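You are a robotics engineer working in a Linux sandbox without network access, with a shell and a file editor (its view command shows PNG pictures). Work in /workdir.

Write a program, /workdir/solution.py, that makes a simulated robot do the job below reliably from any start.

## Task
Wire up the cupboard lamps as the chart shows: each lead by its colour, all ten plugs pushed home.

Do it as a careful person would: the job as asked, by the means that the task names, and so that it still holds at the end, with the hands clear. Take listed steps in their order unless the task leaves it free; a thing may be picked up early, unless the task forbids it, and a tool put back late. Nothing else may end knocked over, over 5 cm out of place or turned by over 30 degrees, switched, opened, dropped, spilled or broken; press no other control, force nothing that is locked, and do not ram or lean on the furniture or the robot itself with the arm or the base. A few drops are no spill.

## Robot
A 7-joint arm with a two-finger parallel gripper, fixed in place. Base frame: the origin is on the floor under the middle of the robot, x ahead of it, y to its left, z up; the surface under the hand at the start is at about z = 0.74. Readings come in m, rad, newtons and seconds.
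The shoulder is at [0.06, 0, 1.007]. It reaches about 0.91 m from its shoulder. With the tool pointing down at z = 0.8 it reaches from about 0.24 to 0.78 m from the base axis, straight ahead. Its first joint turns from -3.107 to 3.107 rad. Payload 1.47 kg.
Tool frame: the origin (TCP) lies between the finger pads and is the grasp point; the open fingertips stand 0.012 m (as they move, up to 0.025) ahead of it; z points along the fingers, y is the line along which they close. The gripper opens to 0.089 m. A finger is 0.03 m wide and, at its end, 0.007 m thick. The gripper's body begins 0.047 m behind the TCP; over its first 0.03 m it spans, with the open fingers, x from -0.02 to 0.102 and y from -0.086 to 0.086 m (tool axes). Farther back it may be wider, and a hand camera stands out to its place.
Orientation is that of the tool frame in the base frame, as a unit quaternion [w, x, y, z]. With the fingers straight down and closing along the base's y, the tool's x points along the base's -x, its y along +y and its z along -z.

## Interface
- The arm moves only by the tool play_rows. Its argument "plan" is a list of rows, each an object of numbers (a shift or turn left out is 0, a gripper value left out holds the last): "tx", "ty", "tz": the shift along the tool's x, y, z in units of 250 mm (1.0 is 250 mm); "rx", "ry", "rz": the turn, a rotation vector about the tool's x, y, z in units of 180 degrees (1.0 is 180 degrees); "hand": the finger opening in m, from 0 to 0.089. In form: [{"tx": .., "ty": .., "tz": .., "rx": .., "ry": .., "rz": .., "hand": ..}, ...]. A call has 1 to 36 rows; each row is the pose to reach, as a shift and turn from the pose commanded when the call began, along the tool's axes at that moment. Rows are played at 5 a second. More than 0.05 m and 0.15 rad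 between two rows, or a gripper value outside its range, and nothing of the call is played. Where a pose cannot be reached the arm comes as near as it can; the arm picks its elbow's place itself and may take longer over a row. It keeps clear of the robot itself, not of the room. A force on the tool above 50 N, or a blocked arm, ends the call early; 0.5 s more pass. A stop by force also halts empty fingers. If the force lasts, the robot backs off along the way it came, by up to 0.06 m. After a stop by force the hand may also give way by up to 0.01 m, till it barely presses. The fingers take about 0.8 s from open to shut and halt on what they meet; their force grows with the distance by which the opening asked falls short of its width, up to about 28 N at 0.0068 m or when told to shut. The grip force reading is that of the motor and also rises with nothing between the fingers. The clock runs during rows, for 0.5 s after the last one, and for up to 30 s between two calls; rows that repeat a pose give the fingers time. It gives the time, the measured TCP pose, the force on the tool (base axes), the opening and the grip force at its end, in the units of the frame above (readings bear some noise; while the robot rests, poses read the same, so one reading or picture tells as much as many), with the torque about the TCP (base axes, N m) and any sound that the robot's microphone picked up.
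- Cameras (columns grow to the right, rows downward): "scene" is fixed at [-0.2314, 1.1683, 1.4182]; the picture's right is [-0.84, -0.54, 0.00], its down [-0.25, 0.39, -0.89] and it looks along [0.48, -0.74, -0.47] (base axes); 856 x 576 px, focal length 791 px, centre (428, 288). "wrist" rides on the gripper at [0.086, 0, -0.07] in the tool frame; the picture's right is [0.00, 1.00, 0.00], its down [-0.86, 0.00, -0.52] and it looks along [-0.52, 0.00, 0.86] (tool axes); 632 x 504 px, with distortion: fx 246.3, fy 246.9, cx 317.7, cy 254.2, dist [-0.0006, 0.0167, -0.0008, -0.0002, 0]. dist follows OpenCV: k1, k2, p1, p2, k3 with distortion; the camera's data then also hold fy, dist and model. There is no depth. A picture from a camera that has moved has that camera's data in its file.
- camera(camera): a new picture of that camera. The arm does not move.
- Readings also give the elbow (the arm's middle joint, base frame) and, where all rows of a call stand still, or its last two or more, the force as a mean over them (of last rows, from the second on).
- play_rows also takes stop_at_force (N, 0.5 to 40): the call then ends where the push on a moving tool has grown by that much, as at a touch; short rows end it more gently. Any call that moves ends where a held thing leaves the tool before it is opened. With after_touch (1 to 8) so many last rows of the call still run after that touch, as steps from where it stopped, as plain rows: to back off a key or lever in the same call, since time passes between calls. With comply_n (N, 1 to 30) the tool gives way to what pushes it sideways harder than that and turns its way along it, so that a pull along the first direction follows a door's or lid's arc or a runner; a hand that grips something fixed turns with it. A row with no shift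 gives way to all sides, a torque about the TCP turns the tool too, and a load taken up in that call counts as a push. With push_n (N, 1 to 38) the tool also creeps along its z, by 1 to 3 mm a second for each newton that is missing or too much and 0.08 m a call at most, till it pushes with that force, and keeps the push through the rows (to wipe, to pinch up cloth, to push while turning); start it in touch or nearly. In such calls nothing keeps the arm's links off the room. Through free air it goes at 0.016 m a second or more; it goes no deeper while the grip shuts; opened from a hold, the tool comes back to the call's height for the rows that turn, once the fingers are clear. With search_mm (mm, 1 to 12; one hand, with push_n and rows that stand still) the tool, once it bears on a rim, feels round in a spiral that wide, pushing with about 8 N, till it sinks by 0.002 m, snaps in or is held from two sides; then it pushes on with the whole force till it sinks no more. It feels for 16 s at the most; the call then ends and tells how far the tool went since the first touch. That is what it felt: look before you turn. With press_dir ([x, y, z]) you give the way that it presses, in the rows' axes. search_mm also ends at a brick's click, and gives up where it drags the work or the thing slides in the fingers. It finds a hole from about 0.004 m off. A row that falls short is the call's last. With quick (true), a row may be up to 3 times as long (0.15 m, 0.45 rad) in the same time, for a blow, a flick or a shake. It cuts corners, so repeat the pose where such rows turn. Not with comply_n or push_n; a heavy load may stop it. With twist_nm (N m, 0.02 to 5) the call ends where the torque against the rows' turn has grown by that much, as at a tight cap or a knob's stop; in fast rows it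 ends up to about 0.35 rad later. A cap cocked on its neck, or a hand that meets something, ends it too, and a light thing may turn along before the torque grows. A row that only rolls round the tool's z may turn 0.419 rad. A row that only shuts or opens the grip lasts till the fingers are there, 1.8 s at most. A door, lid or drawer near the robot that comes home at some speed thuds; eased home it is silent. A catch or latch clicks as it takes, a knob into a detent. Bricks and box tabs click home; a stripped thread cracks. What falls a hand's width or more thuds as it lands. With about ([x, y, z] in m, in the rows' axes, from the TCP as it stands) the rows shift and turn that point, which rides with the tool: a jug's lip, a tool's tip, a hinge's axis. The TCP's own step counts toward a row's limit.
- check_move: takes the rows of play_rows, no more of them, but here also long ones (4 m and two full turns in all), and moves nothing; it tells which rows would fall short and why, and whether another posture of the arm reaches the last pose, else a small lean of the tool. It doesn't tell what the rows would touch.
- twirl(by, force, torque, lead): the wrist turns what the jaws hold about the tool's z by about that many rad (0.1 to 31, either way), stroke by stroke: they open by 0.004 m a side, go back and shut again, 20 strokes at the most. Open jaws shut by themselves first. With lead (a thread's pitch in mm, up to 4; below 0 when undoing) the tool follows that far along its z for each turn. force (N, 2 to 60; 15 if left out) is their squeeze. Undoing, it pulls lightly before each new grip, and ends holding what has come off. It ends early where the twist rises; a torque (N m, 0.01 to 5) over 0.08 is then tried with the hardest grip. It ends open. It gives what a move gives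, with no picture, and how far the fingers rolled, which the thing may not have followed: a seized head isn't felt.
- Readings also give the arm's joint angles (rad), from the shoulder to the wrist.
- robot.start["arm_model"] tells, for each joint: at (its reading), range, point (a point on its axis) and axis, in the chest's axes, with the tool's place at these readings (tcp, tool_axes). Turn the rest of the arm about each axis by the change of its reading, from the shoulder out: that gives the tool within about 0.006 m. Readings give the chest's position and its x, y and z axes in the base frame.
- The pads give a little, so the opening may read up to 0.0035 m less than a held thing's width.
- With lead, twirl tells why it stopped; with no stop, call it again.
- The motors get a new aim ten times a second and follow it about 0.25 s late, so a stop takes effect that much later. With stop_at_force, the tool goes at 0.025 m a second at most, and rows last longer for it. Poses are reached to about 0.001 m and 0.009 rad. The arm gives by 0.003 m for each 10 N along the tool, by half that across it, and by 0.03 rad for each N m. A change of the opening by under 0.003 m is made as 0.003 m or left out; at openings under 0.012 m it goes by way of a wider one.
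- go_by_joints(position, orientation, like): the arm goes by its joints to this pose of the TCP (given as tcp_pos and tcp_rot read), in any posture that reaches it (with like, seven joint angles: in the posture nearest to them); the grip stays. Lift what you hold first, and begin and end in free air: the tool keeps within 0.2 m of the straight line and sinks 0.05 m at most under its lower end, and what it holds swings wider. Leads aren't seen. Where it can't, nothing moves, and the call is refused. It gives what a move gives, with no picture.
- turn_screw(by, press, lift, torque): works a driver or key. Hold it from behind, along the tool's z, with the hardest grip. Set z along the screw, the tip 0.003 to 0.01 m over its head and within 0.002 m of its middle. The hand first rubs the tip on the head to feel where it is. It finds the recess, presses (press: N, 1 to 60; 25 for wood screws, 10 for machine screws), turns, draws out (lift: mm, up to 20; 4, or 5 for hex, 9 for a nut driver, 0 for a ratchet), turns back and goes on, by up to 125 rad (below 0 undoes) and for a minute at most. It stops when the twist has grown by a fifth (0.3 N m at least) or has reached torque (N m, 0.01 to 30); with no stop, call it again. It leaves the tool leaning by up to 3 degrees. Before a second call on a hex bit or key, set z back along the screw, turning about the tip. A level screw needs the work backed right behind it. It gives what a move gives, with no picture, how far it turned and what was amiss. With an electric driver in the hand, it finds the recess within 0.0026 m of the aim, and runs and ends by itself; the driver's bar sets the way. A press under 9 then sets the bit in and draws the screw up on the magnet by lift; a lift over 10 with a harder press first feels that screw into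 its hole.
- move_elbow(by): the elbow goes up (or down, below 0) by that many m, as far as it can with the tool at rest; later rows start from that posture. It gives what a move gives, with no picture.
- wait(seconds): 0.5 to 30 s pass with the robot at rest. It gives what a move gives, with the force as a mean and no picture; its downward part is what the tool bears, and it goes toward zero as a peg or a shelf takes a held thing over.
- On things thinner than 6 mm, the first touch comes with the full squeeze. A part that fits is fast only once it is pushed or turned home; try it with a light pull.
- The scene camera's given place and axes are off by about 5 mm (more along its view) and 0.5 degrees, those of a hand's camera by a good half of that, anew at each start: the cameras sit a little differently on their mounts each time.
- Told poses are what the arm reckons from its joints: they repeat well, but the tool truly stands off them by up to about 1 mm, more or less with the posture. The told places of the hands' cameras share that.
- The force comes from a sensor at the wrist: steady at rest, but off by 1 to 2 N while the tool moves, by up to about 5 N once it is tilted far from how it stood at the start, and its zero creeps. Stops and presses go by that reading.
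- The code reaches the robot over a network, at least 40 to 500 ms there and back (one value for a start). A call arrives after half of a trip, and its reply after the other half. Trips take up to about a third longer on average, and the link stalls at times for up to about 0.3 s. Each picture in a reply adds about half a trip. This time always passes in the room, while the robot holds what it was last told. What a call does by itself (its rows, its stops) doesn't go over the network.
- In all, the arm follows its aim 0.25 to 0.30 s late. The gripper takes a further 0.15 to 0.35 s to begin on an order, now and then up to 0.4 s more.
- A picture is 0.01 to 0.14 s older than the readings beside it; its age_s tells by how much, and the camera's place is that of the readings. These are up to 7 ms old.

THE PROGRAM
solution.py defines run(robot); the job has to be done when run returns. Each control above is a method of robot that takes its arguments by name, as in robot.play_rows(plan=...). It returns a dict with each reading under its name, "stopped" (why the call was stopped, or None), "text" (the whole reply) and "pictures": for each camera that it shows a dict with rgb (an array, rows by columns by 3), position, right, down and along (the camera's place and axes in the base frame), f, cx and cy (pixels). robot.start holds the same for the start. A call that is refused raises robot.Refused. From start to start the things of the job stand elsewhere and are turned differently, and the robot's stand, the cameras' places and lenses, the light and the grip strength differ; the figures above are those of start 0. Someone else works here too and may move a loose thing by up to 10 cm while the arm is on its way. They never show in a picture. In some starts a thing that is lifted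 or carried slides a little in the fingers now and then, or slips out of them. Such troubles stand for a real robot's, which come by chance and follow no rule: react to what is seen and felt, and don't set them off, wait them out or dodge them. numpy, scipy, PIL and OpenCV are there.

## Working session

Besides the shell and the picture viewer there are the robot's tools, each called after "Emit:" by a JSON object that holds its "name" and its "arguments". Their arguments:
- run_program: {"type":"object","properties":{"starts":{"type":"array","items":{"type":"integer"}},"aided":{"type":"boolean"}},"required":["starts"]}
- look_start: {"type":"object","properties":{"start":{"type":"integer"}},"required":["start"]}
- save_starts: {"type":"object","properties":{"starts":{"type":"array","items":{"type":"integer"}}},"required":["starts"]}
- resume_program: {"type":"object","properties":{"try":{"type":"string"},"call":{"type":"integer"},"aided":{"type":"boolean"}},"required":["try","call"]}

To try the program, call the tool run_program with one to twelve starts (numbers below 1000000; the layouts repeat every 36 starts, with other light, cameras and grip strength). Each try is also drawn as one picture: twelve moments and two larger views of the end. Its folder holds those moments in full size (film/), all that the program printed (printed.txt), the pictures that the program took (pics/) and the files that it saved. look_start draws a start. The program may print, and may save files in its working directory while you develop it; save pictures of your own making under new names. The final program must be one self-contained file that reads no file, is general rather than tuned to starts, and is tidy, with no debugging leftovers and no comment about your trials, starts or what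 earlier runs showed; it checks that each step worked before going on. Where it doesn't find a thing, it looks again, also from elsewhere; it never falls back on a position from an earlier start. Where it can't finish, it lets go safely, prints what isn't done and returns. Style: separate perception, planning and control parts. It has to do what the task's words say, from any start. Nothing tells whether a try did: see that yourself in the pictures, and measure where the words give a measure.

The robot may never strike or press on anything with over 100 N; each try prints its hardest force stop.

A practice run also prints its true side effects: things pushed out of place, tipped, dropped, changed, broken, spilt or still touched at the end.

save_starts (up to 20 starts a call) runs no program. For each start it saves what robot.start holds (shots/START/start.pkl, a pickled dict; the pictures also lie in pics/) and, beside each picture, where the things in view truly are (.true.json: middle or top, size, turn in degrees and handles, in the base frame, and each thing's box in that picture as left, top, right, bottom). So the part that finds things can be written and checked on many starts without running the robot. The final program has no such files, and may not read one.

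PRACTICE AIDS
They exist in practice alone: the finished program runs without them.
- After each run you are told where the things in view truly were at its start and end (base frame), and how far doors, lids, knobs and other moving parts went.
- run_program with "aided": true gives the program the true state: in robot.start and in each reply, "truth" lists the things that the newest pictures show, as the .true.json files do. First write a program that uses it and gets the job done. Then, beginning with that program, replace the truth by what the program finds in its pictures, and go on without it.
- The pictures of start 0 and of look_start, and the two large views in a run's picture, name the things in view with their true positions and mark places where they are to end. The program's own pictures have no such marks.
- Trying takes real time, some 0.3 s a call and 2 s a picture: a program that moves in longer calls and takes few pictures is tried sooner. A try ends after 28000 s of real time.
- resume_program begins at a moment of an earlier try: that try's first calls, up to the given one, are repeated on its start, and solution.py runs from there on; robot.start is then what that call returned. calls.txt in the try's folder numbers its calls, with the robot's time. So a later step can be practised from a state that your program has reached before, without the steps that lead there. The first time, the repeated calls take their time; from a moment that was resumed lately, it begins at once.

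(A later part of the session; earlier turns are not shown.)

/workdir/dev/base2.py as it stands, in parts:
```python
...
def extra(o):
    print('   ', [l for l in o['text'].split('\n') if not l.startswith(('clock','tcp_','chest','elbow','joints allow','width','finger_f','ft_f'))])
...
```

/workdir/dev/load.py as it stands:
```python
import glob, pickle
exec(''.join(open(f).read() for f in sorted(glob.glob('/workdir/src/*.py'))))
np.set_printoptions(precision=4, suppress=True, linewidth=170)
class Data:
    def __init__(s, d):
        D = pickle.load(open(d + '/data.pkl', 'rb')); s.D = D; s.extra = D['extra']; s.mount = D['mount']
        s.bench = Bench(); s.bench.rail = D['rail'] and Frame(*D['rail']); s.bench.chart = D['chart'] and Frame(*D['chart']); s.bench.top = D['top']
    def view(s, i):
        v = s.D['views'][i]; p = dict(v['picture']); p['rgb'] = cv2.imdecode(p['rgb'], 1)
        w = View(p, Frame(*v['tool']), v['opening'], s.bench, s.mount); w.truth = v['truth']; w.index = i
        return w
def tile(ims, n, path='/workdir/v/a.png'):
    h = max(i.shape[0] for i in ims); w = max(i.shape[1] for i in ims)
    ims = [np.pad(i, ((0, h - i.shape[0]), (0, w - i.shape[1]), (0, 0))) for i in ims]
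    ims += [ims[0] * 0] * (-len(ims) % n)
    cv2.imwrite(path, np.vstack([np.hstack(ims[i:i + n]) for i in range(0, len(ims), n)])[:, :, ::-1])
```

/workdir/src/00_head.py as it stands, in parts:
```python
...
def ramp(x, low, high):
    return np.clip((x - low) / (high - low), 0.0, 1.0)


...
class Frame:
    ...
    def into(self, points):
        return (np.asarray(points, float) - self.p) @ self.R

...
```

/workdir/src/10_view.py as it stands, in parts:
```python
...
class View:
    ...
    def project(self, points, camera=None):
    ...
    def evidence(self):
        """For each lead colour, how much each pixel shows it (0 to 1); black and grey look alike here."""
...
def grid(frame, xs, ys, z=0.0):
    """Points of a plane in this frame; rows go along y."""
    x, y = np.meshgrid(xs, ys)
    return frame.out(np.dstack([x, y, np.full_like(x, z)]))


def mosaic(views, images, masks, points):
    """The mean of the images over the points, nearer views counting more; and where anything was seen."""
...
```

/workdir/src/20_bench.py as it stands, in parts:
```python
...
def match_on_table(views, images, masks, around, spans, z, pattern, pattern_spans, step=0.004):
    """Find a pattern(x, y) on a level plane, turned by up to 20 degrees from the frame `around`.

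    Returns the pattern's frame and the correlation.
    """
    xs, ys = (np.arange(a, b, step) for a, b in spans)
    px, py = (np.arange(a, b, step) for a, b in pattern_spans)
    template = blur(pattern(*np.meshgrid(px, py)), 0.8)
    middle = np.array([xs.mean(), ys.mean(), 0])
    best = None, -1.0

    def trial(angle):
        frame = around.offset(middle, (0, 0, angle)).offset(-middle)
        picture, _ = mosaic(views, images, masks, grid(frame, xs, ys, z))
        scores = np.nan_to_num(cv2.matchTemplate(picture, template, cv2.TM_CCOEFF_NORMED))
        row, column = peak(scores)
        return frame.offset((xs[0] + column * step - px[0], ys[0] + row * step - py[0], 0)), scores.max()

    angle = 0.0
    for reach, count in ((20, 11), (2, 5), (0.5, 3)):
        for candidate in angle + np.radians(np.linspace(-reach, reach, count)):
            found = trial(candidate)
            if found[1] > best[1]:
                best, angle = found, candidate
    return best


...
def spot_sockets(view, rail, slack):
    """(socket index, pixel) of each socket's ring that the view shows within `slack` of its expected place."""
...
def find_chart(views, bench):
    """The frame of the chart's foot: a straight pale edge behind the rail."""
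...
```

Emit:
{"name": "run_program", "arguments": {"starts": [0,1,5,11,21,27], "aided": true}}

```text
start 0: the program ran to its end; ended at 252 s after 143 calls; force stops 0; side effects: none; picture: runs/010_start0/film.png
truly, at the start (base frame, m): black lead middle [0.28, 0.359, 0.745]; black plug middle [0.32, 0.453, 0.747], turned -113.0 degrees; black plug middle [0.24, 0.266, 0.746], turned 156.0 degrees; grey lead middle [0.288, 0.427, 0.743]; grey plug middle [0.254, 0.523, 0.746], turned -63.0 degrees; grey plug middle [0.321, 0.33, 0.746], turned 133.0 degrees; red lead middle [0.345, 0.051, 0.743]; red plug middle [0.325, 0.161, 0.746], turned -99.0 degrees; red plug middle [0.357, -0.06, 0.746], turned -80.0 degrees; yellow lead middle [0.376, 0.033, 0.743]; yellow plug middle [0.374, 0.219, 0.746], turned -171.0 degrees; yellow plug middle [0.375, -0.154, 0.746], turned -131.0 degrees; blue lead middle [0.622, 0.186, 0.742]; blue plug middle [0.677, 0.452, 0.746], turned -180.0 degrees; blue plug middle [0.567, -0.08, 0.746], turned -153.0 degrees; wiring chart middle [0.735, 0.169, 0.873], turned -100.0 degrees
truly, at the end (base frame, m): black lead middle [0.28, 0.359, 0.745]; black plug middle [0.32, 0.453, 0.747], turned -113.0 degrees; black plug middle [0.24, 0.266, 0.746], turned 156.0 degrees; grey lead middle [0.288, 0.427, 0.743]; grey plug middle [0.254, 0.523, 0.746], turned -63.0 degrees; grey plug middle [0.321, 0.33, 0.746], turned 133.0 degrees; red lead middle [0.345, 0.051, 0.743]; red plug middle [0.325, 0.161, 0.746], turned -99.0 degrees; red plug middle [0.357, -0.06, 0.746], turned -80.0 degrees; yellow lead middle [0.376, 0.033, 0.743]; yellow plug middle [0.374, 0.219, 0.746], turned -171.0 degrees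; yellow plug middle [0.375, -0.154, 0.746], turned -131.0 degrees; blue lead middle [0.622, 0.186, 0.742]; blue plug middle [0.677, 0.452, 0.746], turned -180.0 degrees; blue plug middle [0.567, -0.08, 0.746], turned -153.0 degrees

start 1: the program ran to its end; ended at 262 s after 136 calls; force stops 0; side effects: none; picture: runs/010_start1/film.png
truly, at the start (base frame, m): black lead middle [0.424, 0.553, 0.745]; black plug middle [0.399, 0.651, 0.746], turned -84.0 degrees; black plug middle [0.469, 0.462, 0.747], turned -58.0 degrees; grey lead middle [0.438, 0.543, 0.743]; grey plug middle [0.487, 0.632, 0.746], turned -91.0 degrees; grey plug middle [0.395, 0.451, 0.746], turned -90.0 degrees; red lead middle [0.472, 0.204, 0.743]; red plug middle [0.453, 0.314, 0.746], turned 94.0 degrees; red plug middle [0.492, 0.094, 0.746], turned 99.0 degrees; yellow lead middle [0.478, 0.028, 0.744]; yellow plug middle [0.498, 0.212, 0.747], turned -101.0 degrees; yellow plug middle [0.475, -0.159, 0.746], turned -80.0 degrees; blue lead middle [0.702, 0.264, 0.742]; blue plug middle [0.681, 0.535, 0.746], turned -163.0 degrees; blue plug middle [0.723, -0.007, 0.746], turned -137.0 degrees
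truly, at the end (base frame, m): black lead middle [0.424, 0.553, 0.745]; black plug middle [0.399, 0.651, 0.746], turned -84.0 degrees; black plug middle [0.469, 0.462, 0.747], turned -58.0 degrees; grey lead middle [0.438, 0.543, 0.743]; grey plug middle [0.487, 0.632, 0.746], turned -91.0 degrees; grey plug middle [0.395, 0.451, 0.746], turned -90.0 degrees; red lead middle [0.472, 0.204, 0.743]; red plug middle [0.453, 0.314, 0.746], turned 94.0 degrees; red plug middle [0.492, 0.094, 0.746], turned 99.0 degrees; yellow lead middle [0.478, 0.028, 0.744]; yellow plug middle [0.498, 0.212, 0.747], turned -101.0 degrees; yellow plug middle [0.475, -0.159, 0.746], turned -80.0 degrees; blue lead middle [0.702, 0.264, 0.742]; blue plug middle [0.723, -0.007, 0.746], turned -137.0 degrees

start 5: the program ran to its end; ended at 173 s after 100 calls; force stops 0; side effects: none; picture: runs/010_start5/film.png
truly, at the start (base frame, m): black lead middle [0.579, 0.491, 0.743]; black plug middle [0.57, 0.593, 0.746], turned -84.0 degrees; black plug middle [0.588, 0.39, 0.746], turned -84.0 degrees; grey lead middle [0.475, 0.368, 0.743]; grey plug middle [0.507, 0.464, 0.746], turned -109.0 degrees; grey plug middle [0.442, 0.271, 0.746], turned -111.0 degrees; red lead middle [0.53, 0.153, 0.743]; red plug middle [0.528, 0.265, 0.746], turned -95.0 degrees; red plug middle [0.531, 0.041, 0.746], turned -90.0 degrees; yellow lead middle [0.505, 0.156, 0.743]; yellow plug middle [0.505, 0.343, 0.746], turned -174.0 degrees; yellow plug middle [0.506, -0.031, 0.746], turned -160.0 degrees; blue lead middle [0.795, 0.208, 0.743]; blue plug middle [0.757, 0.477, 0.746], turned -119.0 degrees; blue plug middle [0.836, -0.058, 0.746], turned -67.0 degrees
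truly, at the end (base frame, m): black lead middle [0.579, 0.491, 0.743]; black plug middle [0.57, 0.593, 0.746], turned -84.0 degrees; black plug middle [0.588, 0.39, 0.746], turned -84.0 degrees; grey lead middle [0.475, 0.368, 0.743]; grey plug middle [0.507, 0.464, 0.746], turned -109.0 degrees; grey plug middle [0.442, 0.271, 0.746], turned -111.0 degrees; red lead middle [0.53, 0.153, 0.743]; red plug middle [0.528, 0.265, 0.746], turned -95.0 degrees; red plug middle [0.531, 0.041, 0.746], turned -90.0 degrees; yellow lead middle [0.505, 0.156, 0.743]; yellow plug middle [0.505, 0.343, 0.746], turned -174.0 degrees; yellow plug middle [0.506, -0.031, 0.746], turned -160.0 degrees; blue lead middle [0.795, 0.208, 0.743]; blue plug middle [0.757, 0.477, 0.746], turned -119.0 degrees; wiring chart middle [0.941, 0.239, 0.873], turned -100.0 degrees; basket divider middle [0.735, 0.884, 0.809], turned -90.0 degrees

start 11: the program ran to its end; ended at 203 s after 121 calls; force stops 0; side effects: none; picture: runs/010_start11/film.png
truly, at the start (base frame, m): black lead middle [0.454, 0.521, 0.745]; black plug middle [0.404, 0.61, 0.746], turned -53.0 degrees; black plug middle [0.504, 0.432, 0.746], turned -67.0 degrees; grey lead middle [0.457, 0.537, 0.743]; grey plug middle [0.483, 0.635, 0.746], turned -101.0 degrees; grey plug middle [0.427, 0.44, 0.746], turned -102.0 degrees; red lead middle [0.459, 0.103, 0.745]; red plug middle [0.519, 0.197, 0.746], turned -127.0 degrees; red plug middle [0.406, 0.005, 0.746], turned -107.0 degrees; yellow lead middle [0.473, 0.115, 0.743]; yellow plug middle [0.449, 0.298, 0.746], turned -97.0 degrees; yellow plug middle [0.496, -0.068, 0.746], turned -103.0 degrees; blue lead middle [0.744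, 0.155, 0.742]; blue plug middle [0.756, 0.426, 0.746], turned -170.0 degrees
truly, at the end (base frame, m): black lead middle [0.454, 0.521, 0.745]; black plug middle [0.404, 0.61, 0.746], turned -53.0 degrees; black plug middle [0.504, 0.432, 0.746], turned -67.0 degrees; grey lead middle [0.457, 0.537, 0.743]; grey plug middle [0.483, 0.635, 0.746], turned -101.0 degrees; grey plug middle [0.427, 0.44, 0.746], turned -102.0 degrees; red lead middle [0.459, 0.103, 0.745]; red plug middle [0.519, 0.197, 0.746], turned -127.0 degrees; red plug middle [0.406, 0.005, 0.746], turned -107.0 degrees; yellow lead middle [0.473, 0.115, 0.743]; yellow plug middle [0.449, 0.298, 0.746], turned -97.0 degrees; yellow plug middle [0.496, -0.068, 0.746], turned -103.0 degrees; blue lead middle [0.744, 0.155, 0.742]; blue plug middle [0.756, 0.426, 0.746], turned -170.0 degrees

start 21: the program ran to its end; ended at 223 s after 133 calls; force stops 0; side effects: none; picture: runs/010_start21/film.png
truly, at the start (base frame, m): black lead middle [0.438, 0.47, 0.743]; black plug middle [0.442, 0.572, 0.746], turned -91.0 degrees; black plug middle [0.433, 0.369, 0.746], turned -91.0 degrees; grey lead middle [0.5, 0.514, 0.743]; grey plug middle [0.494, 0.615, 0.746], turned -87.0 degrees; grey plug middle [0.505, 0.412, 0.746], turned -90.0 degrees; red lead middle [0.384, 0.143, 0.743]; red plug middle [0.345, 0.248, 0.746], turned 166.0 degrees; red plug middle [0.415, 0.036, 0.746], turned 89.0 degrees; yellow lead middle [0.426, -0.02, 0.743]; yellow plug middle [0.483, 0.158, 0.746], turned 148.0 degrees; yellow plug middle [0.365, -0.197, 0.746], turned 156.0 degrees; blue lead middle [0.692, 0.244, 0.742]; blue plug middle [0.701, 0.516, 0.746], turned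 -170.0 degrees; blue plug middle [0.682, -0.027, 0.746], turned -143.0 degrees; wiring chart middle [0.828, 0.078, 0.873], turned -85.0 degrees
truly, at the end (base frame, m): black lead middle [0.438, 0.47, 0.743]; black plug middle [0.442, 0.572, 0.746], turned -91.0 degrees; black plug middle [0.433, 0.369, 0.746], turned -91.0 degrees; grey lead middle [0.5, 0.514, 0.743]; grey plug middle [0.494, 0.615, 0.746], turned -87.0 degrees; red lead middle [0.384, 0.143, 0.743]; red plug middle [0.345, 0.248, 0.746], turned 166.0 degrees; red plug middle [0.415, 0.036, 0.746], turned 89.0 degrees; yellow lead middle [0.426, -0.02, 0.743]; yellow plug middle [0.483, 0.158, 0.746], turned 148.0 degrees; yellow plug middle [0.365, -0.197, 0.746], turned 156.0 degrees; blue lead middle [0.692, 0.244, 0.742]; blue plug middle [0.701, 0.516, 0.746], turned -170.0 degrees; blue plug middle [0.682, -0.027, 0.746], turned -143.0 degrees; basket divider middle [0.635, 0.884, 0.809], turned -90.0 degrees; slotted block middle [0.635, 0.935, 0.755], turned -90.0 degrees

start 27: the program ran to its end; ended at 258 s after 136 calls; force stops 0; side effects: none; picture: runs/010_start27/film.png
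truly, at the start (base frame, m): black lead middle [0.339, 0.51, 0.743]; black plug middle [0.384, 0.601, 0.746], turned -119.0 degrees; black plug middle [0.293, 0.419, 0.746], turned -118.0 degrees; grey lead middle [0.407, 0.578, 0.743]; grey plug middle [0.382, 0.676, 0.746], turned 55.0 degrees; grey plug middle [0.429, 0.478, 0.746], turned 50.0 degrees; red lead middle [0.447, 0.242, 0.743]; red plug middle [0.441, 0.353, 0.746], turned -92.0 degrees; red plug middle [0.454, 0.13, 0.746], turned -88.0 degrees; yellow lead middle [0.439, 0.037, 0.743]; yellow plug middle [0.432, 0.224, 0.746], turned -180.0 degrees; yellow plug middle [0.445, -0.149, 0.746], turned -166.0 degrees; blue lead middle [0.639, 0.334, 0.742]; blue plug middle [0.658, 0.605, 0.746], turned -172.0 degrees; blue plug middle [0.62, 0.063, 0.746], turned -146.0 degrees; wiring chart middle [0.775, 0.328, 0.873], turned -91.0 degrees
truly, at the end (base frame, m): black lead middle [0.339, 0.51, 0.743]; black plug middle [0.384, 0.601, 0.746], turned -119.0 degrees; black plug middle [0.293, 0.419, 0.746], turned -118.0 degrees; grey lead middle [0.407, 0.578, 0.743]; grey plug middle [0.382, 0.676, 0.746], turned 55.0 degrees; grey plug middle [0.429, 0.478, 0.746], turned 50.0 degrees; red lead middle [0.447, 0.242, 0.743]; red plug middle [0.441, 0.353, 0.746], turned -92.0 degrees; red plug middle [0.454, 0.13, 0.746], turned -88.0 degrees; yellow lead middle [0.439, 0.037, 0.743]; yellow plug middle [0.432, 0.224, 0.746], turned -180.0 degrees; yellow plug middle [0.445, -0.149, 0.746], turned -166.0 degrees; blue lead middle [0.639, 0.334, 0.742]; blue plug middle [0.658, 0.605, 0.746], turned -172.0 degrees; wiring chart middle [0.775, 0.328, 0.873], turned -91.0 degrees
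```

```bash
cd /workdir; for s in 0 1 5 11 21 27; do echo == $s; grep -v '^  #' runs/010_start$s/log.txt | cut -c1-400; grep -c 'out of reach' runs/010_start$s/log.txt; done; cut -c1-200 runs/010_start0/log.txt | head -70
```

```text
== 0
rail [0.4293, 0.4912, 0.74] 0.0009 mount [0.0023, -0.0009, -0.0039, -0.0079, -0.0054, -0.001] top [[-0.304, -0.236], [0.892, 0.3]] chart [0.6411, 0.1886, 0.74] [0.3028, 0.2115, 0.0]
real 167.4801 cpu 4.967
1
== 1
rail [0.53, 0.5407, 0.74] -0.0002 mount [0.0011, -0.0003, 0.0006, -0.0031, -0.0016, 0.0019] top [[-0.304, -0.236], [0.896, 0.3]] chart [0.7525, 0.3453, 0.74] [0.1954, 0.2225, 0.0]
real 167.2025 cpu 4.7914
0
== 5
rail [0.6297, 0.4912, 0.74] -0.0002 mount [-0.0003, -0.0007, 0.0003, 0.0009, -0.0003, 0.0003] top [[-0.304, -0.232], [0.896, 0.3]] chart [1.03, -0.0983, 0.74] [0.5894, 0.4003, 0.0]
real 119.0376 cpu 3.8105
0
== 11
rail [0.5795, 0.5412, 0.74] 0.0009 mount [-0.0005, 0.0017, -0.0039, 0.0032, -0.001, 0.0075] top [[-0.3, -0.236], [0.956, 0.3]] chart [1.0647, -0.0318, 0.74] [0.5734, 0.4847, 0.0]
real 137.3125 cpu 4.8562
0
== 21
rail [0.5294, 0.491, 0.74] 0.0004 mount [-0.0002, 0.001, 0.0007, -0.0035, 0.0005, -0.004] top [[-0.304, -0.236], [0.956, 0.3]] chart [0.7335, 0.0707, 0.74] [0.4204, 0.204, 0.0]
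real 151.2388 cpu 4.8746
0
== 27
rail [0.4796, 0.5906, 0.74] -0.001 mount [0.0021, -0.0018, 0.0009, 0.0012, -0.0025, 0.0002] top [[-0.304, -0.236], [0.896, 0.3]] chart [0.6784, 0.3317, 0.74] [0.2587, 0.199, 0.0]
real 171.0403 cpu 5.0512
0
  #1 play 3  t 1.2 [0.4612, 0.0374, 1.0708] F [0.0, -0.1, 0.0] w 0.0235 q [1.6, -0.7, -1.0, 2.0, -0.6, 1.6, -2.5] 
  #2 go_b 0  t 4.5 [0.3896, -0.1097, 1.0696] F [-0.2, 0.2, 0.5] w 0.0241 q [-0.3, -0.4, -0.0, 2.2, -0.0, 1.4, -0.3] 
  #3 play 7  t 6.5 [0.4698, -0.1099, 1.0694] F [-0.4, -0.1, 0.3] w 0.0241 q [-0.2, -0.6, -0.1, 2.5, 0.2, 0.7, -0.4] 
  #4 view 0
  #5 play 9  t 9.2 [0.4702, 0.1701, 1.0699] F [0.0, -0.1, 0.2] w 0.0241 q [-0.2, -0.6, 0.6, 2.4, 0.2, 0.7, 0.3] 
  #6 play 2  t 10.2 [0.4701, 0.1699, 1.0699] F [0.1, 0.0, 0.2] w 0.0241 q [-0.2, -0.6, 0.6, 2.4, 0.2, 0.7, 0.3] 
  #7 play 4  t 11.7 [0.4291, 0.1528, 0.9873] F [0.3, 0.1, 0.5] w 0.0241 q [-0.1, -0.7, 0.6, 2.7, 0.2, 0.5, 0.3] 
  #8 go_b 0  t 13.2 [0.4296, 0.1527, 0.9869] F [0.1, 0.1, 0.0] w 0.0241 q [0.4, -0.2, -0.0, 2.2, 0.0, 1.1, -0.0] 
  #9 play 8  t 15.4 [0.4699, 0.17, 1.0698] F [-0.1, -0.1, 0.3] w 0.0241 q [0.3, -0.5, 0.2, 2.4, -0.2, 0.7, 0.6] 
  #10 view 1
  #11 play 10  t 18.3 [0.4705, 0.4498, 1.07] F [0.2, -0.2, 0.5] w 0.0241 q [0.4, 0.2, 0.7, 1.6, -0.7, 1.1, 1.3] 
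  #12 play 2  t 19.4 [0.4704, 0.4496, 1.0699] F [0.2, -0.2, 0.5] w 0.0241 q [0.4, 0.2, 0.7, 1.6, -0.7, 1.1, 1.3] 
  #13 play 7  t 21.4 [0.33, 0.2957, 0.9868] F [0.0, 0.0, 0.1] w 0.0241 q [0.5, -0.5, 0.5, 2.6, -0.3, 0.7, 1.1] 
  #14 go_b 0  t 23.5 [0.3301, 0.2954, 0.987] F [0.1, -0.1, 0.4] w 0.0241 q [0.8, -0.2, 0.0, 2.2, 0.0, 1.1, -0.0] 
  #15 play 10  t 26.1 [0.47, 0.4505, 1.07] F [0.0, 0.0, 0.2] w 0.0241 q [0.8, 0.2, 0.2, 1.6, -0.6, 1.1, 1.2] 
  #16 view 2
  #17 play 18  t 31.4 [0.3642, 0.3698, 0.8298] F [0.1, 0.0, 0.2] w 0.0241 q [0.6, 0.2, 0.3, 2.2, -0.1, 0.7, -0.9] 
  #18 view 3
  #19 play 8  t 33.8 [0.3633, 0.1599, 0.8297] F [0.0, 0.2, 0.4] w 0.0241 q [0.4, -0.2, 0.1, 2.7, 0.0, 0.6, -1.4] 
  #20 view 4
  #21 play 9  t 36.5 [0.364, -0.1005, 0.8302] F [0.0, 0.4, 0.2] w 0.0241 q [0.1, -0.3, -0.4, 2.7, -0.2, 0.7, -2.1] 
  #22 view 5
  #23 play 22  t 41.7 [0.3645, -0.0249, 0.8303] F [0.1, 0.2, 0.3] w 0.0241 q [-0.2, -0.3, 0.2, 2.8, 0.1, 0.7, 0.7] 
  #24 play 10  t 44.4 [0.3639, 0.0032, 0.8303] F [0.3, 0.1, 0.3] w 0.0241 q [-0.4, -0.3, 0.4, 2.8, 0.2, 0.7, 1.8] 
  #25 view 6
  #26 play 9  t 47.1 [0.3636, 0.2633, 0.8302] F [0.0, 0.1, 0.4] w 0.0241 q [-0.2, 0.0, 0.9, 2.5, -0.0, 0.7, 2.6] 
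  #27 play 4  t 48.5 [0.3641, 0.2629, 0.9397] F [0.0, 0.1, 0.2] w 0.0241 q [-0.2, -0.3, 0.8, 2.3, 0.2, 1.0, 2.4] 
  #28 play 3  t 49.8 [0.3624, 0.262, 0.9868] F [0.2, 0.4, 0.1] w 0.0241 q [-0.2, -0.4, 0.8, 2.2, 0.3, 1.2, 2.4] 
  #29 go_b 0  t 53.2 [0.3621, 0.2612, 0.9869] F [0.1, 0.1, 0.2] w 0.0241 q [0.7, -0.2, 0.0, 2.2, 0.0, 1.1, -0.0] 
  #30 play 23  t 58.5 [0.3644, 0.2627, 0.8303] F [0.0, 0.1, 0.3] w 0.0241 q [0.5, 0.0, 0.2, 2.5, 0.0, 0.7, 2.6] 
  #31 view 7
  #32 play 8  t 61.0 [0.3639, 0.4725, 0.83] F [-0.3, 0.1, 0.5] w 0.0241 q [0.8, 0.5, 0.2, 1.8, -0.1, 0.9, 3.0] 
  #33 view 8
  #34 play 18  t 65.4 [0.2878, 0.3712, 0.8198] F [0.2, 0.2, 0.4] w 0.0241 q [1.0, 0.1, 0.3, 2.5, -1.3, 0.8, 2.3] 
  #35 view 9
  #36 play 7  t 67.7 [0.3181, 0.248, 0.8405] F [-0.2, 0.1, 0.6] w 0.0241 q [0.9, -0.2, -0.0, 2.8, -0.4, 0.5, 1.2] 
  #37 view 10
  #38 play 10  t 70.5 [0.3294, -0.0593, 0.841] F [-0.1, 0.4, 0.5] w 0.0241 q [0.2, -0.8, -0.7, 3.1, -0.7, 0.6, 0.2] 
  #39 play 4  t 72.0 [0.3299, -0.0587, 0.9399] F [-0.2, 0.2, 0.1] w 0.0241 q [0.3, -1.1, -0.5, 2.9, -0.5, 1.0, 0.2] 
  #40 play 5  t 73.6 [0.4512, -0.0854, 0.9869] F [-0.1, 0.1, 0.2] w 0.0241 q [0.6, -0.6, -0.7, 2.5, -0.4, 0.9, 0.1] 
  #41 go_b 0  t 75.3 [0.4514, -0.0856, 0.9875] F [-0.4, 0.1, 0.5] w 0.0241 q [-0.2, -0.2, 0.0, 2.2, -0.0, 1.1, 0.0] 
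  #42 play 7  t 77.4 [0.3288, -0.0589, 0.8409] F [0.2, 0.2, 0.5] w 0.0241 q [-0.2, -0.7, -0.1, 3.1, 0.0, 0.5, -0.3] 
  #43 view 11
  #44 play 17  t 82.0 [0.3377, -0.1002, 0.8603] F [-0.1, 0.4, 0.3] w 0.0241 q [0.2, -0.5, -0.6, 2.8, -0.4, 0.8, -2.0] 
  #45 play 3  t 83.2 [0.3383, -0.1001, 0.9399] F [-0.1, 0.0, 0.5] w 0.0241 q [0.2, -0.7, -0.5, 2.6, -0.3, 1.1, -2.0] 
  #46 play 4  t 84.8 [0.4364, -0.1359, 0.987] F [0.1, 0.1, 0.1] w 0.0241 q [0.3, -0.3, -0.6, 2.2, -0.2, 1.2, -2.1] 
  #47 go_b 0  t 87.9 [0.4358, -0.1353, 0.9872] F [0.4, 0.3, 0.3] w 0.0241 q [-0.3, -0.2, -0.0, 2.2, -0.0, 1.1, 0.0] 
  #48 play 20  t 92.6 [0.3379, -0.1004, 0.8597] F [-0.1, -0.1, 0.5] w 0.0241 q [-0.0, -0.5, -0.3, 2.8, -0.2, 0.8, -2.1] 
  #49 view 12
  #50 play 9  t 95.3 [0.3373, 0.16, 0.8604] F [0.2, 0.1, 0.3] w 0.0241 q [0.4, -0.3, 0.1, 2.7, 0.1, 0.8, -1.4] 
  #51 view 13
  #52 play 8  t 97.8 [0.3369, 0.3701, 0.86] F [-0.3, 0.0, 0.4] w 0.0241 q [0.5, 0.1, 0.4, 2.2, -0.1, 0.8, -0.9] 
  #53 view 14
  #54 play 22  t 103.1 [0.337, 0.4448, 0.8597] F [0.4, 0.1, 0.1] w 0.0241 q [0.9, 0.3, 0.1, 2.0, -0.1, 0.9, 1.9] 
  #55 play 10  t 105.7 [0.3366, 0.4723, 0.8608] F [-0.3, -0.1, 0.4] w 0.0241 q [1.0, 0.4, 0.0, 1.9, 0.0, 0.9, 2.9] 
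  #56 view 15
  #57 play 8  t 108.2 [0.3371, 0.2626, 0.8595] F [-0.2, 0.1, 0.6] w 0.0241 q [0.9, -0.1, -0.1, 2.5, -0.0, 0.7, 2.7] 
  #58 view 16
  #59 play 9  t 110.8 [0.337, 0.0018, 0.8602] F [-0.2, 0.3, 0.7] w 0.0241 q [0.4, -0.6, -0.5, 2.8, -0.3, 0.8, 2.2] 
  #60 play 3  t 112.0 [0.3373, 0.0028, 0.9398] F [-0.1, 0.0, 0.4] w 0.0241 q [0.5, -0.7, -0.4, 2.7, -0.3, 1.2, 2.2] 
  #61 play 5  t 113.7 [0.4603, 0.0036, 0.9875] F [-0.1, 0.2, 0.1] w 0.0241 q [0.6, -0.3, -0.5, 2.2, -0.1, 1.2, 2.0] 
  #62 go_b 0  t 116.8 [0.4604, 0.0032, 0.987] F [-0.1, 0.1, 0.4] w 0.0241 q [0.0, -0.2, -0.0, 2.2, -0.0, 1.1, 0.0] 
  #63 play 17  t 120.9 [0.3375, 0.0025, 0.8602] F [0.0, 0.2, 0.6] w 0.0241 q [-0.3, -0.5, 0.3, 2.8, 0.2, 0.8, 1.8] 
  #64 view 17
  #65 play 17  t 125.2 [0.342, -0.0677, 0.8909] F [0.2, 0.3, 0.4] w 0.0241 q [-0.0, -0.8, -0.3, 3.0, -0.2, 0.7, -0.1] 
  #66 view 18
  #67 play 10  t 128.3 [0.3211, 0.0603, 0.8614] F [0.0, 0.1, 0.7] w 0.0241 q [1.1, -1.7, -1.1, 3.2, -1.6, 1.5, 1.1] ['out of reach, approached as far as the arm can: row 4 (row 4: joint 4 at its end (
  #68 play 3  t 129.6 [0.3212, 0.0605, 0.9399] F [0.0, 0.1, 0.4] w 0.0241 q [1.3, -1.7, -0.7, 3.0, -1.2, 1.6, 1.2] 
  #69 play 5  t 131.2 [0.4506, 0.0903, 0.9866] F [0.1, 0.0, 0.2] w 0.0241 q [1.7, -1.3, -1.0, 2.5, -1.3, 1.5, 1.2] 
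  #70 go_b 0  t 133.7 [0.4504, 0.0902, 0.9871] F [-0.1, -0.2, 0.3] w 0.0241 q [0.2, -0.2, 0.0, 2.2, -0.0, 1.2, 0.0] 
```

View /workdir/runs/010_start5/film.png

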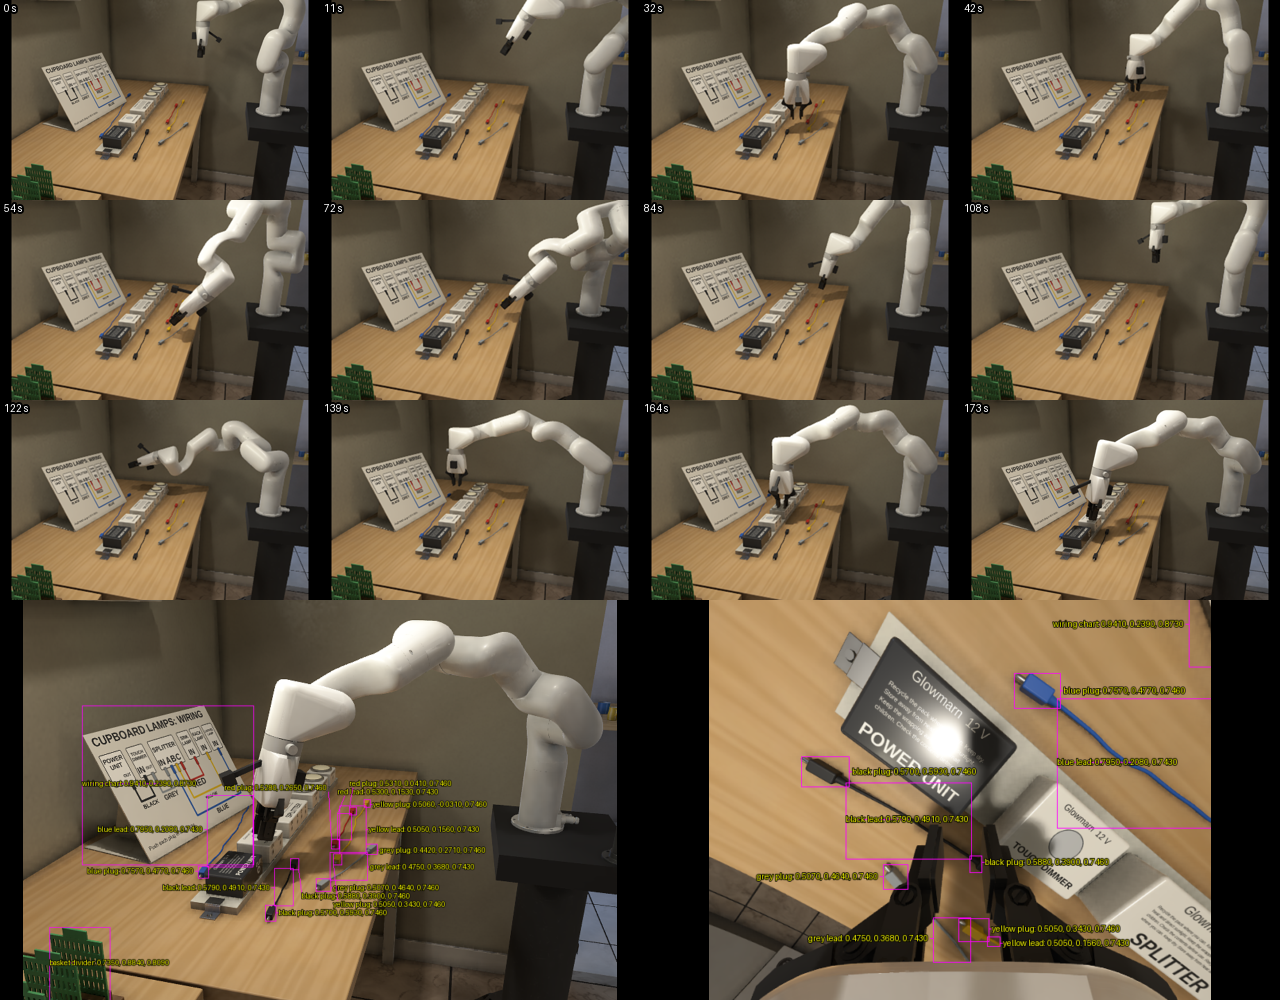

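```bash
cd /workdir && cat > /tmp/a.py <<'E'
exec(open('/workdir/dev/load.py').read())
ims=[]
for s in (0,5,11,21):
    D=Data(f'/workdir/runs/010_start{s}'); b=D.bench; b.chart=None
    vs=[D.view(i) for i in range(3)]
    pts=grid(b.rail,np.arange(-0.4,1.0,0.0022),np.arange(0.6,-0.35,-0.0022))
    m,seen=mosaic(vs,[v.rgb for v in vs],[v.open_sight for v in vs],pts)
    ims.append(m.astype(np.uint8))
tile(ims,2)
E
python3 /tmp/a.py
```

```text
(no output)
```

View /workdir/v/a.png

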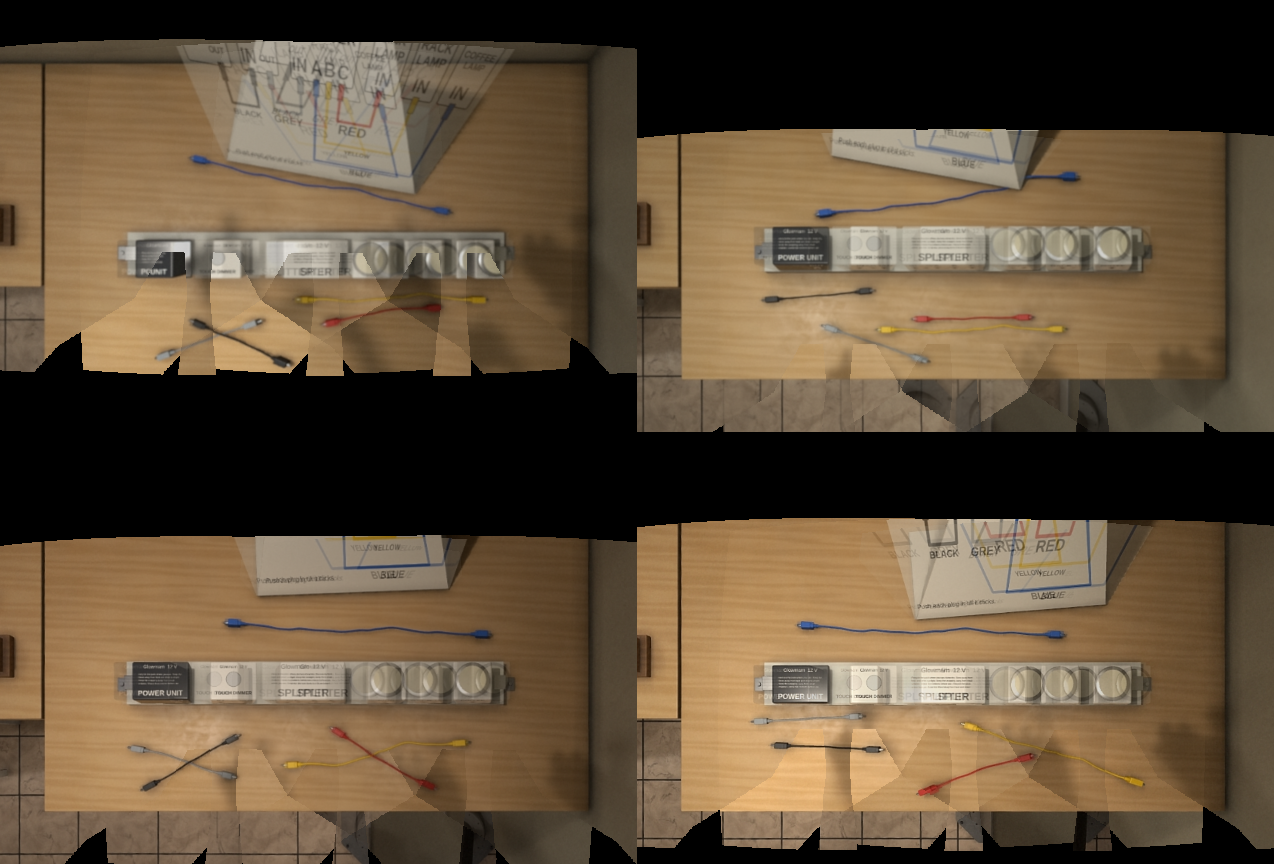

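```bash
cd /workdir && cat > /tmp/a.py <<'E'
exec(open('/workdir/dev/load.py').read())
D=Data(f'/workdir/runs/010_start5'); print(D.extra)
D0=Data(f'/workdir/runs/010_start0'); D21=Data(f'/workdir/runs/010_start21')
c=[x for x in D.extra['close']]
ims=[D.view(0).rgb, D.view(D.extra['n_survey']).rgb, D0.view(D0.extra['n_survey']).rgb, D21.view(D21.extra['n_survey']).rgb]
tile(ims,2)
E
python3 /tmp/a.py
```

```text
{'n_survey': 16, 'close': [('blue plug', array([ 0.836, -0.058,  0.746]), [17, 18, 19]), ('red plug', array([0.531, 0.041, 0.746]), [20, 21, 22]), ('grey plug', array([0.442, 0.271, 0.746]), [23, 24, 25]), ('black plug', array([0.588, 0.39 , 0.746]), [26, 27, 28]), ('blue plug', array([0.757, 0.477, 0.746]), [29, 30, 31])]}
```

View /workdir/v/a.png

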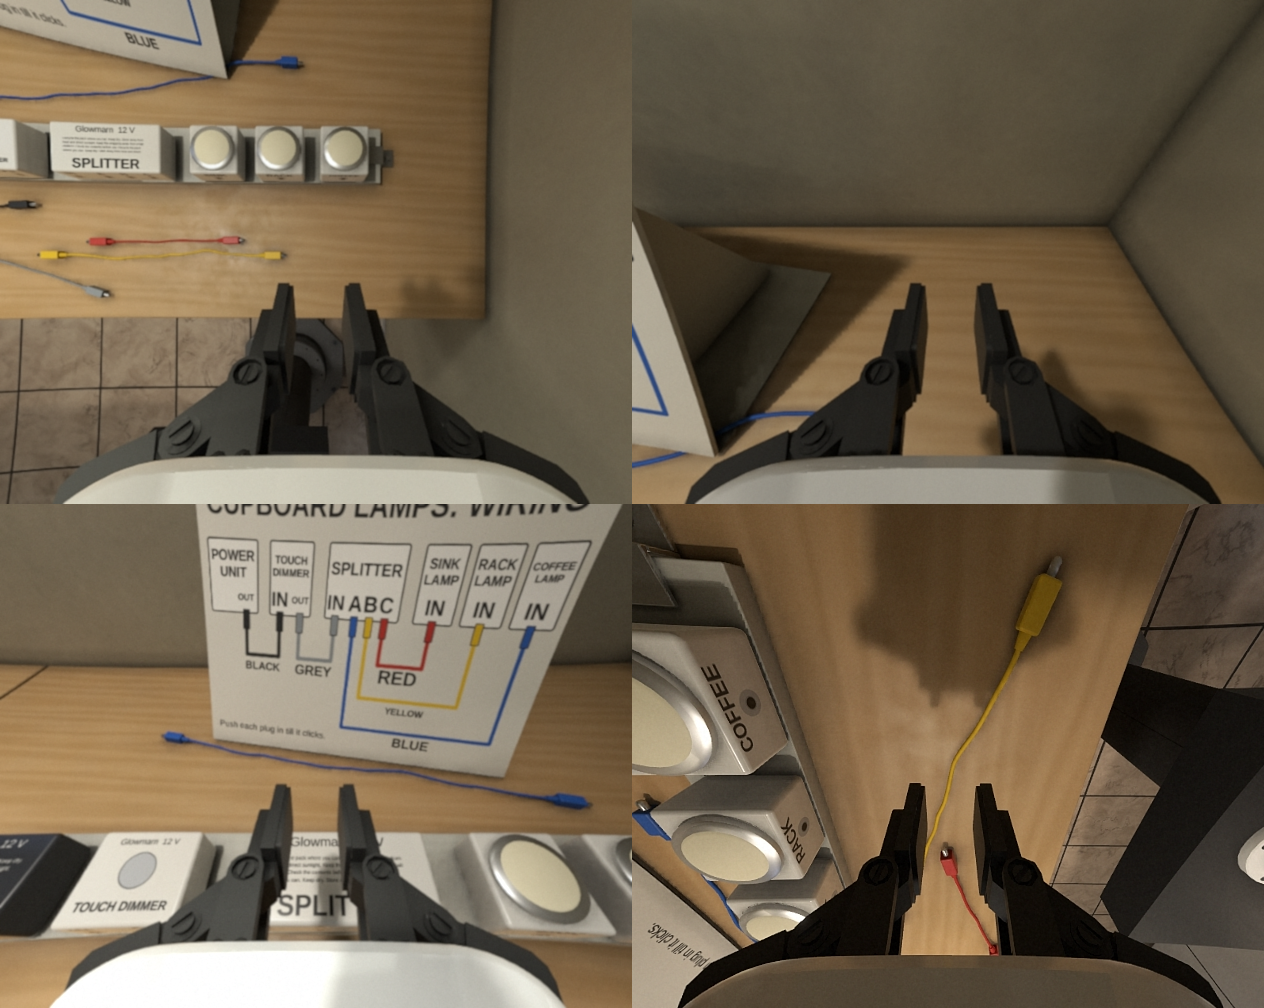

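```bash
cd /workdir && cat > /tmp/a.py <<'E'
exec(open('/workdir/dev/load.py').read())
D=Data(f'/workdir/runs/010_start5')
P=np.array([0.82,0.055,0.745])
ims=[]
for i in (0,16,17,18,19,1):
    v=D.view(i); u=v.project(P).astype(int); print(i,u)
    x,y=np.clip(u[0],70,562),np.clip(u[1],60,444)
    ims.append(cv2.resize(v.rgb[y-60:y+60,x-70:x+70],None,fx=3,fy=3,interpolation=cv2.INTER_CUBIC))
tile(ims,3)
E
python3 /tmp/a.py
```

```text
0 [223  72]
16 [ 83 440]
17 [173 282]
18 [244 252]
19 [  0 201]
1 [385  73]
```

View /workdir/v/a.png

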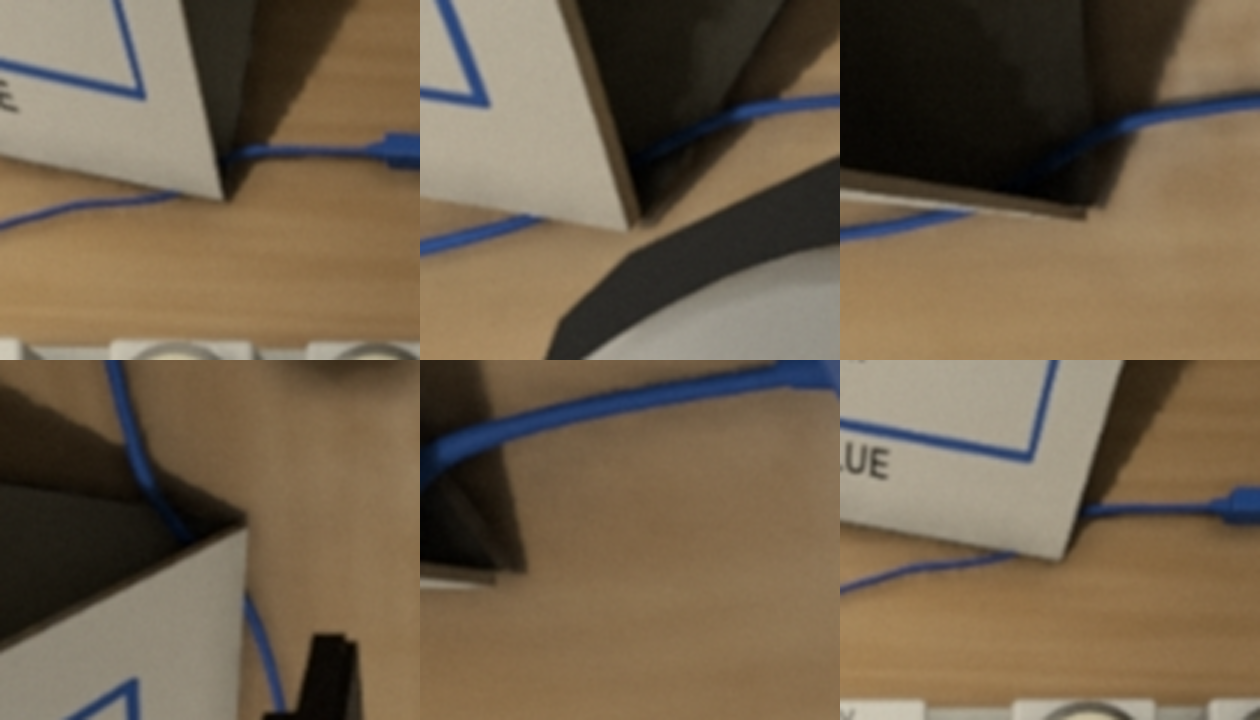

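```bash
cd /workdir && python3 - <<'E'
import re
p='src/20_bench.py'; s=open(p).read()
s=s.replace("""        scores = np.nan_to_num(cv2.matchTemplate(picture, template, cv2.TM_CCOEFF_NORMED))
""","""        contrast = cv2.matchTemplate(picture, template, cv2.TM_CCOEFF) / full_contrast
        scores = np.nan_to_num(cv2.matchTemplate(picture, template, cv2.TM_CCOEFF_NORMED)) * ramp(contrast, 0.1, 0.3)
""")
s=s.replace("""    middle = np.array([xs.mean(), ys.mean(), 0])
""","""    full_contrast = ((template - template.mean(axis=(0, 1))) ** 2).sum()
    middle = np.array([xs.mean(), ys.mean(), 0])
""")
open(p,'w').write(s)
E
cat > /tmp/a.py <<'E'
exec(open('/workdir/dev/load.py').read())
ims=[]
for s in (0,1,5,11,21,27):
    D=Data(f'/workdir/runs/010_start{s}'); b=D.bench; b.chart=None
    n=D.extra['n_survey']
    vs=[D.view(i) for i in range(3)]
    b.chart=find_chart(vs,b)
    tr=[t for v in D.D['views'] for t in (v['truth'] or []) if 'chart' in t['name']]
    print(s,b.chart.p,np.degrees(np.arctan2(b.chart.R[1,0],b.chart.R[0,0])), b.chart.into(tr[0]['centre']) if tr else None, tr[0].get('yaw') if tr else None)
    D.D['chart']=(b.chart.p,b.chart.R); pickle.dump(D.D,open(f'/workdir/runs/010_start{s}/data.pkl','wb'))
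    print('  sockets',[[i for i,_ in spot_sockets(D.view(k),b.rail,0.003)] for k in range(3,12)])
    vs=[D.view(i) for i in range(n-4,n)]
    pts=grid(b.rail,np.arange(-0.25,0.8,0.00165),np.arange(0.02,-0.24,-0.00165),0.008)
    m,seen=mosaic(vs,[v.rgb for v in vs],[v.open_sight for v in vs],pts)
    e,seen=mosaic(vs,[np.dstack([v.evidence['red']+v.evidence['yellow']+v.evidence['grey'],v.evidence['yellow']+v.evidence['grey'],v.evidence['blue']+v.evidence['grey']]) for v in vs],[v.on_table for v in vs],pts)
    ims+= [m.astype(np.uint8),(np.clip(e,0,1)*255).astype(np.uint8)]
tile(ims,2)
E
python3 /tmp/a.py
```

```text
0 [0.6411 0.1886 0.74  ] -99.94830653709909 [0.003  0.0959 0.133 ] -100.0
  sockets [[0, 1, 2], [3, 4, 5, 6], [8], [8], [3, 4, 5, 6], [1, 2], [0, 1, 2, 3, 4], [], []]
1 [0.7525 0.3453 0.74  ] -81.51280108981754 [0.0014 0.0954 0.133 ] -81.0
  sockets [[8], [3, 4, 5, 6], [0, 1, 2], [0, 1, 2], [3, 4, 5, 6], [8], [], [], [0, 1, 2, 3, 4]]
5 [0.8484 0.259  0.74  ] -100.00960422334943 [0.0036 0.0947 0.133 ] -100.0
  sockets [[1, 2], [3, 4, 5, 6], [8], [8], [3, 4, 5, 6], [0, 1, 2], [0, 1, 2, 3], [3, 4, 5, 6, 7], []]
11 [0.8257 0.1669 0.74  ] -87.95048307494356 [0.0013 0.0953 0.133 ] -88.0
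  sockets [[8], [3, 4, 5, 6], [0, 1, 2], [1, 2], [3, 4, 5, 6], [8], [], [], [0, 1, 2, 3]]
21 [0.7335 0.0707 0.74  ] -85.97486658899932 [-0.0007  0.0948  0.133 ] -85.0
  sockets [[0, 1, 2], [3, 4, 5, 6], [8], [8], [3, 4, 5, 6], [0, 1, 2], [0, 1, 2, 3, 4], [], []]
27 [0.6784 0.3317 0.74  ] -91.55809627430075 [0.001  0.0967 0.133 ] -91.0
  sockets [[1, 2], [3, 4, 5, 6], [8], [8], [3, 4, 5, 6], [0, 1, 2], [0, 1, 2, 3, 4], [4, 5, 6], []]
```

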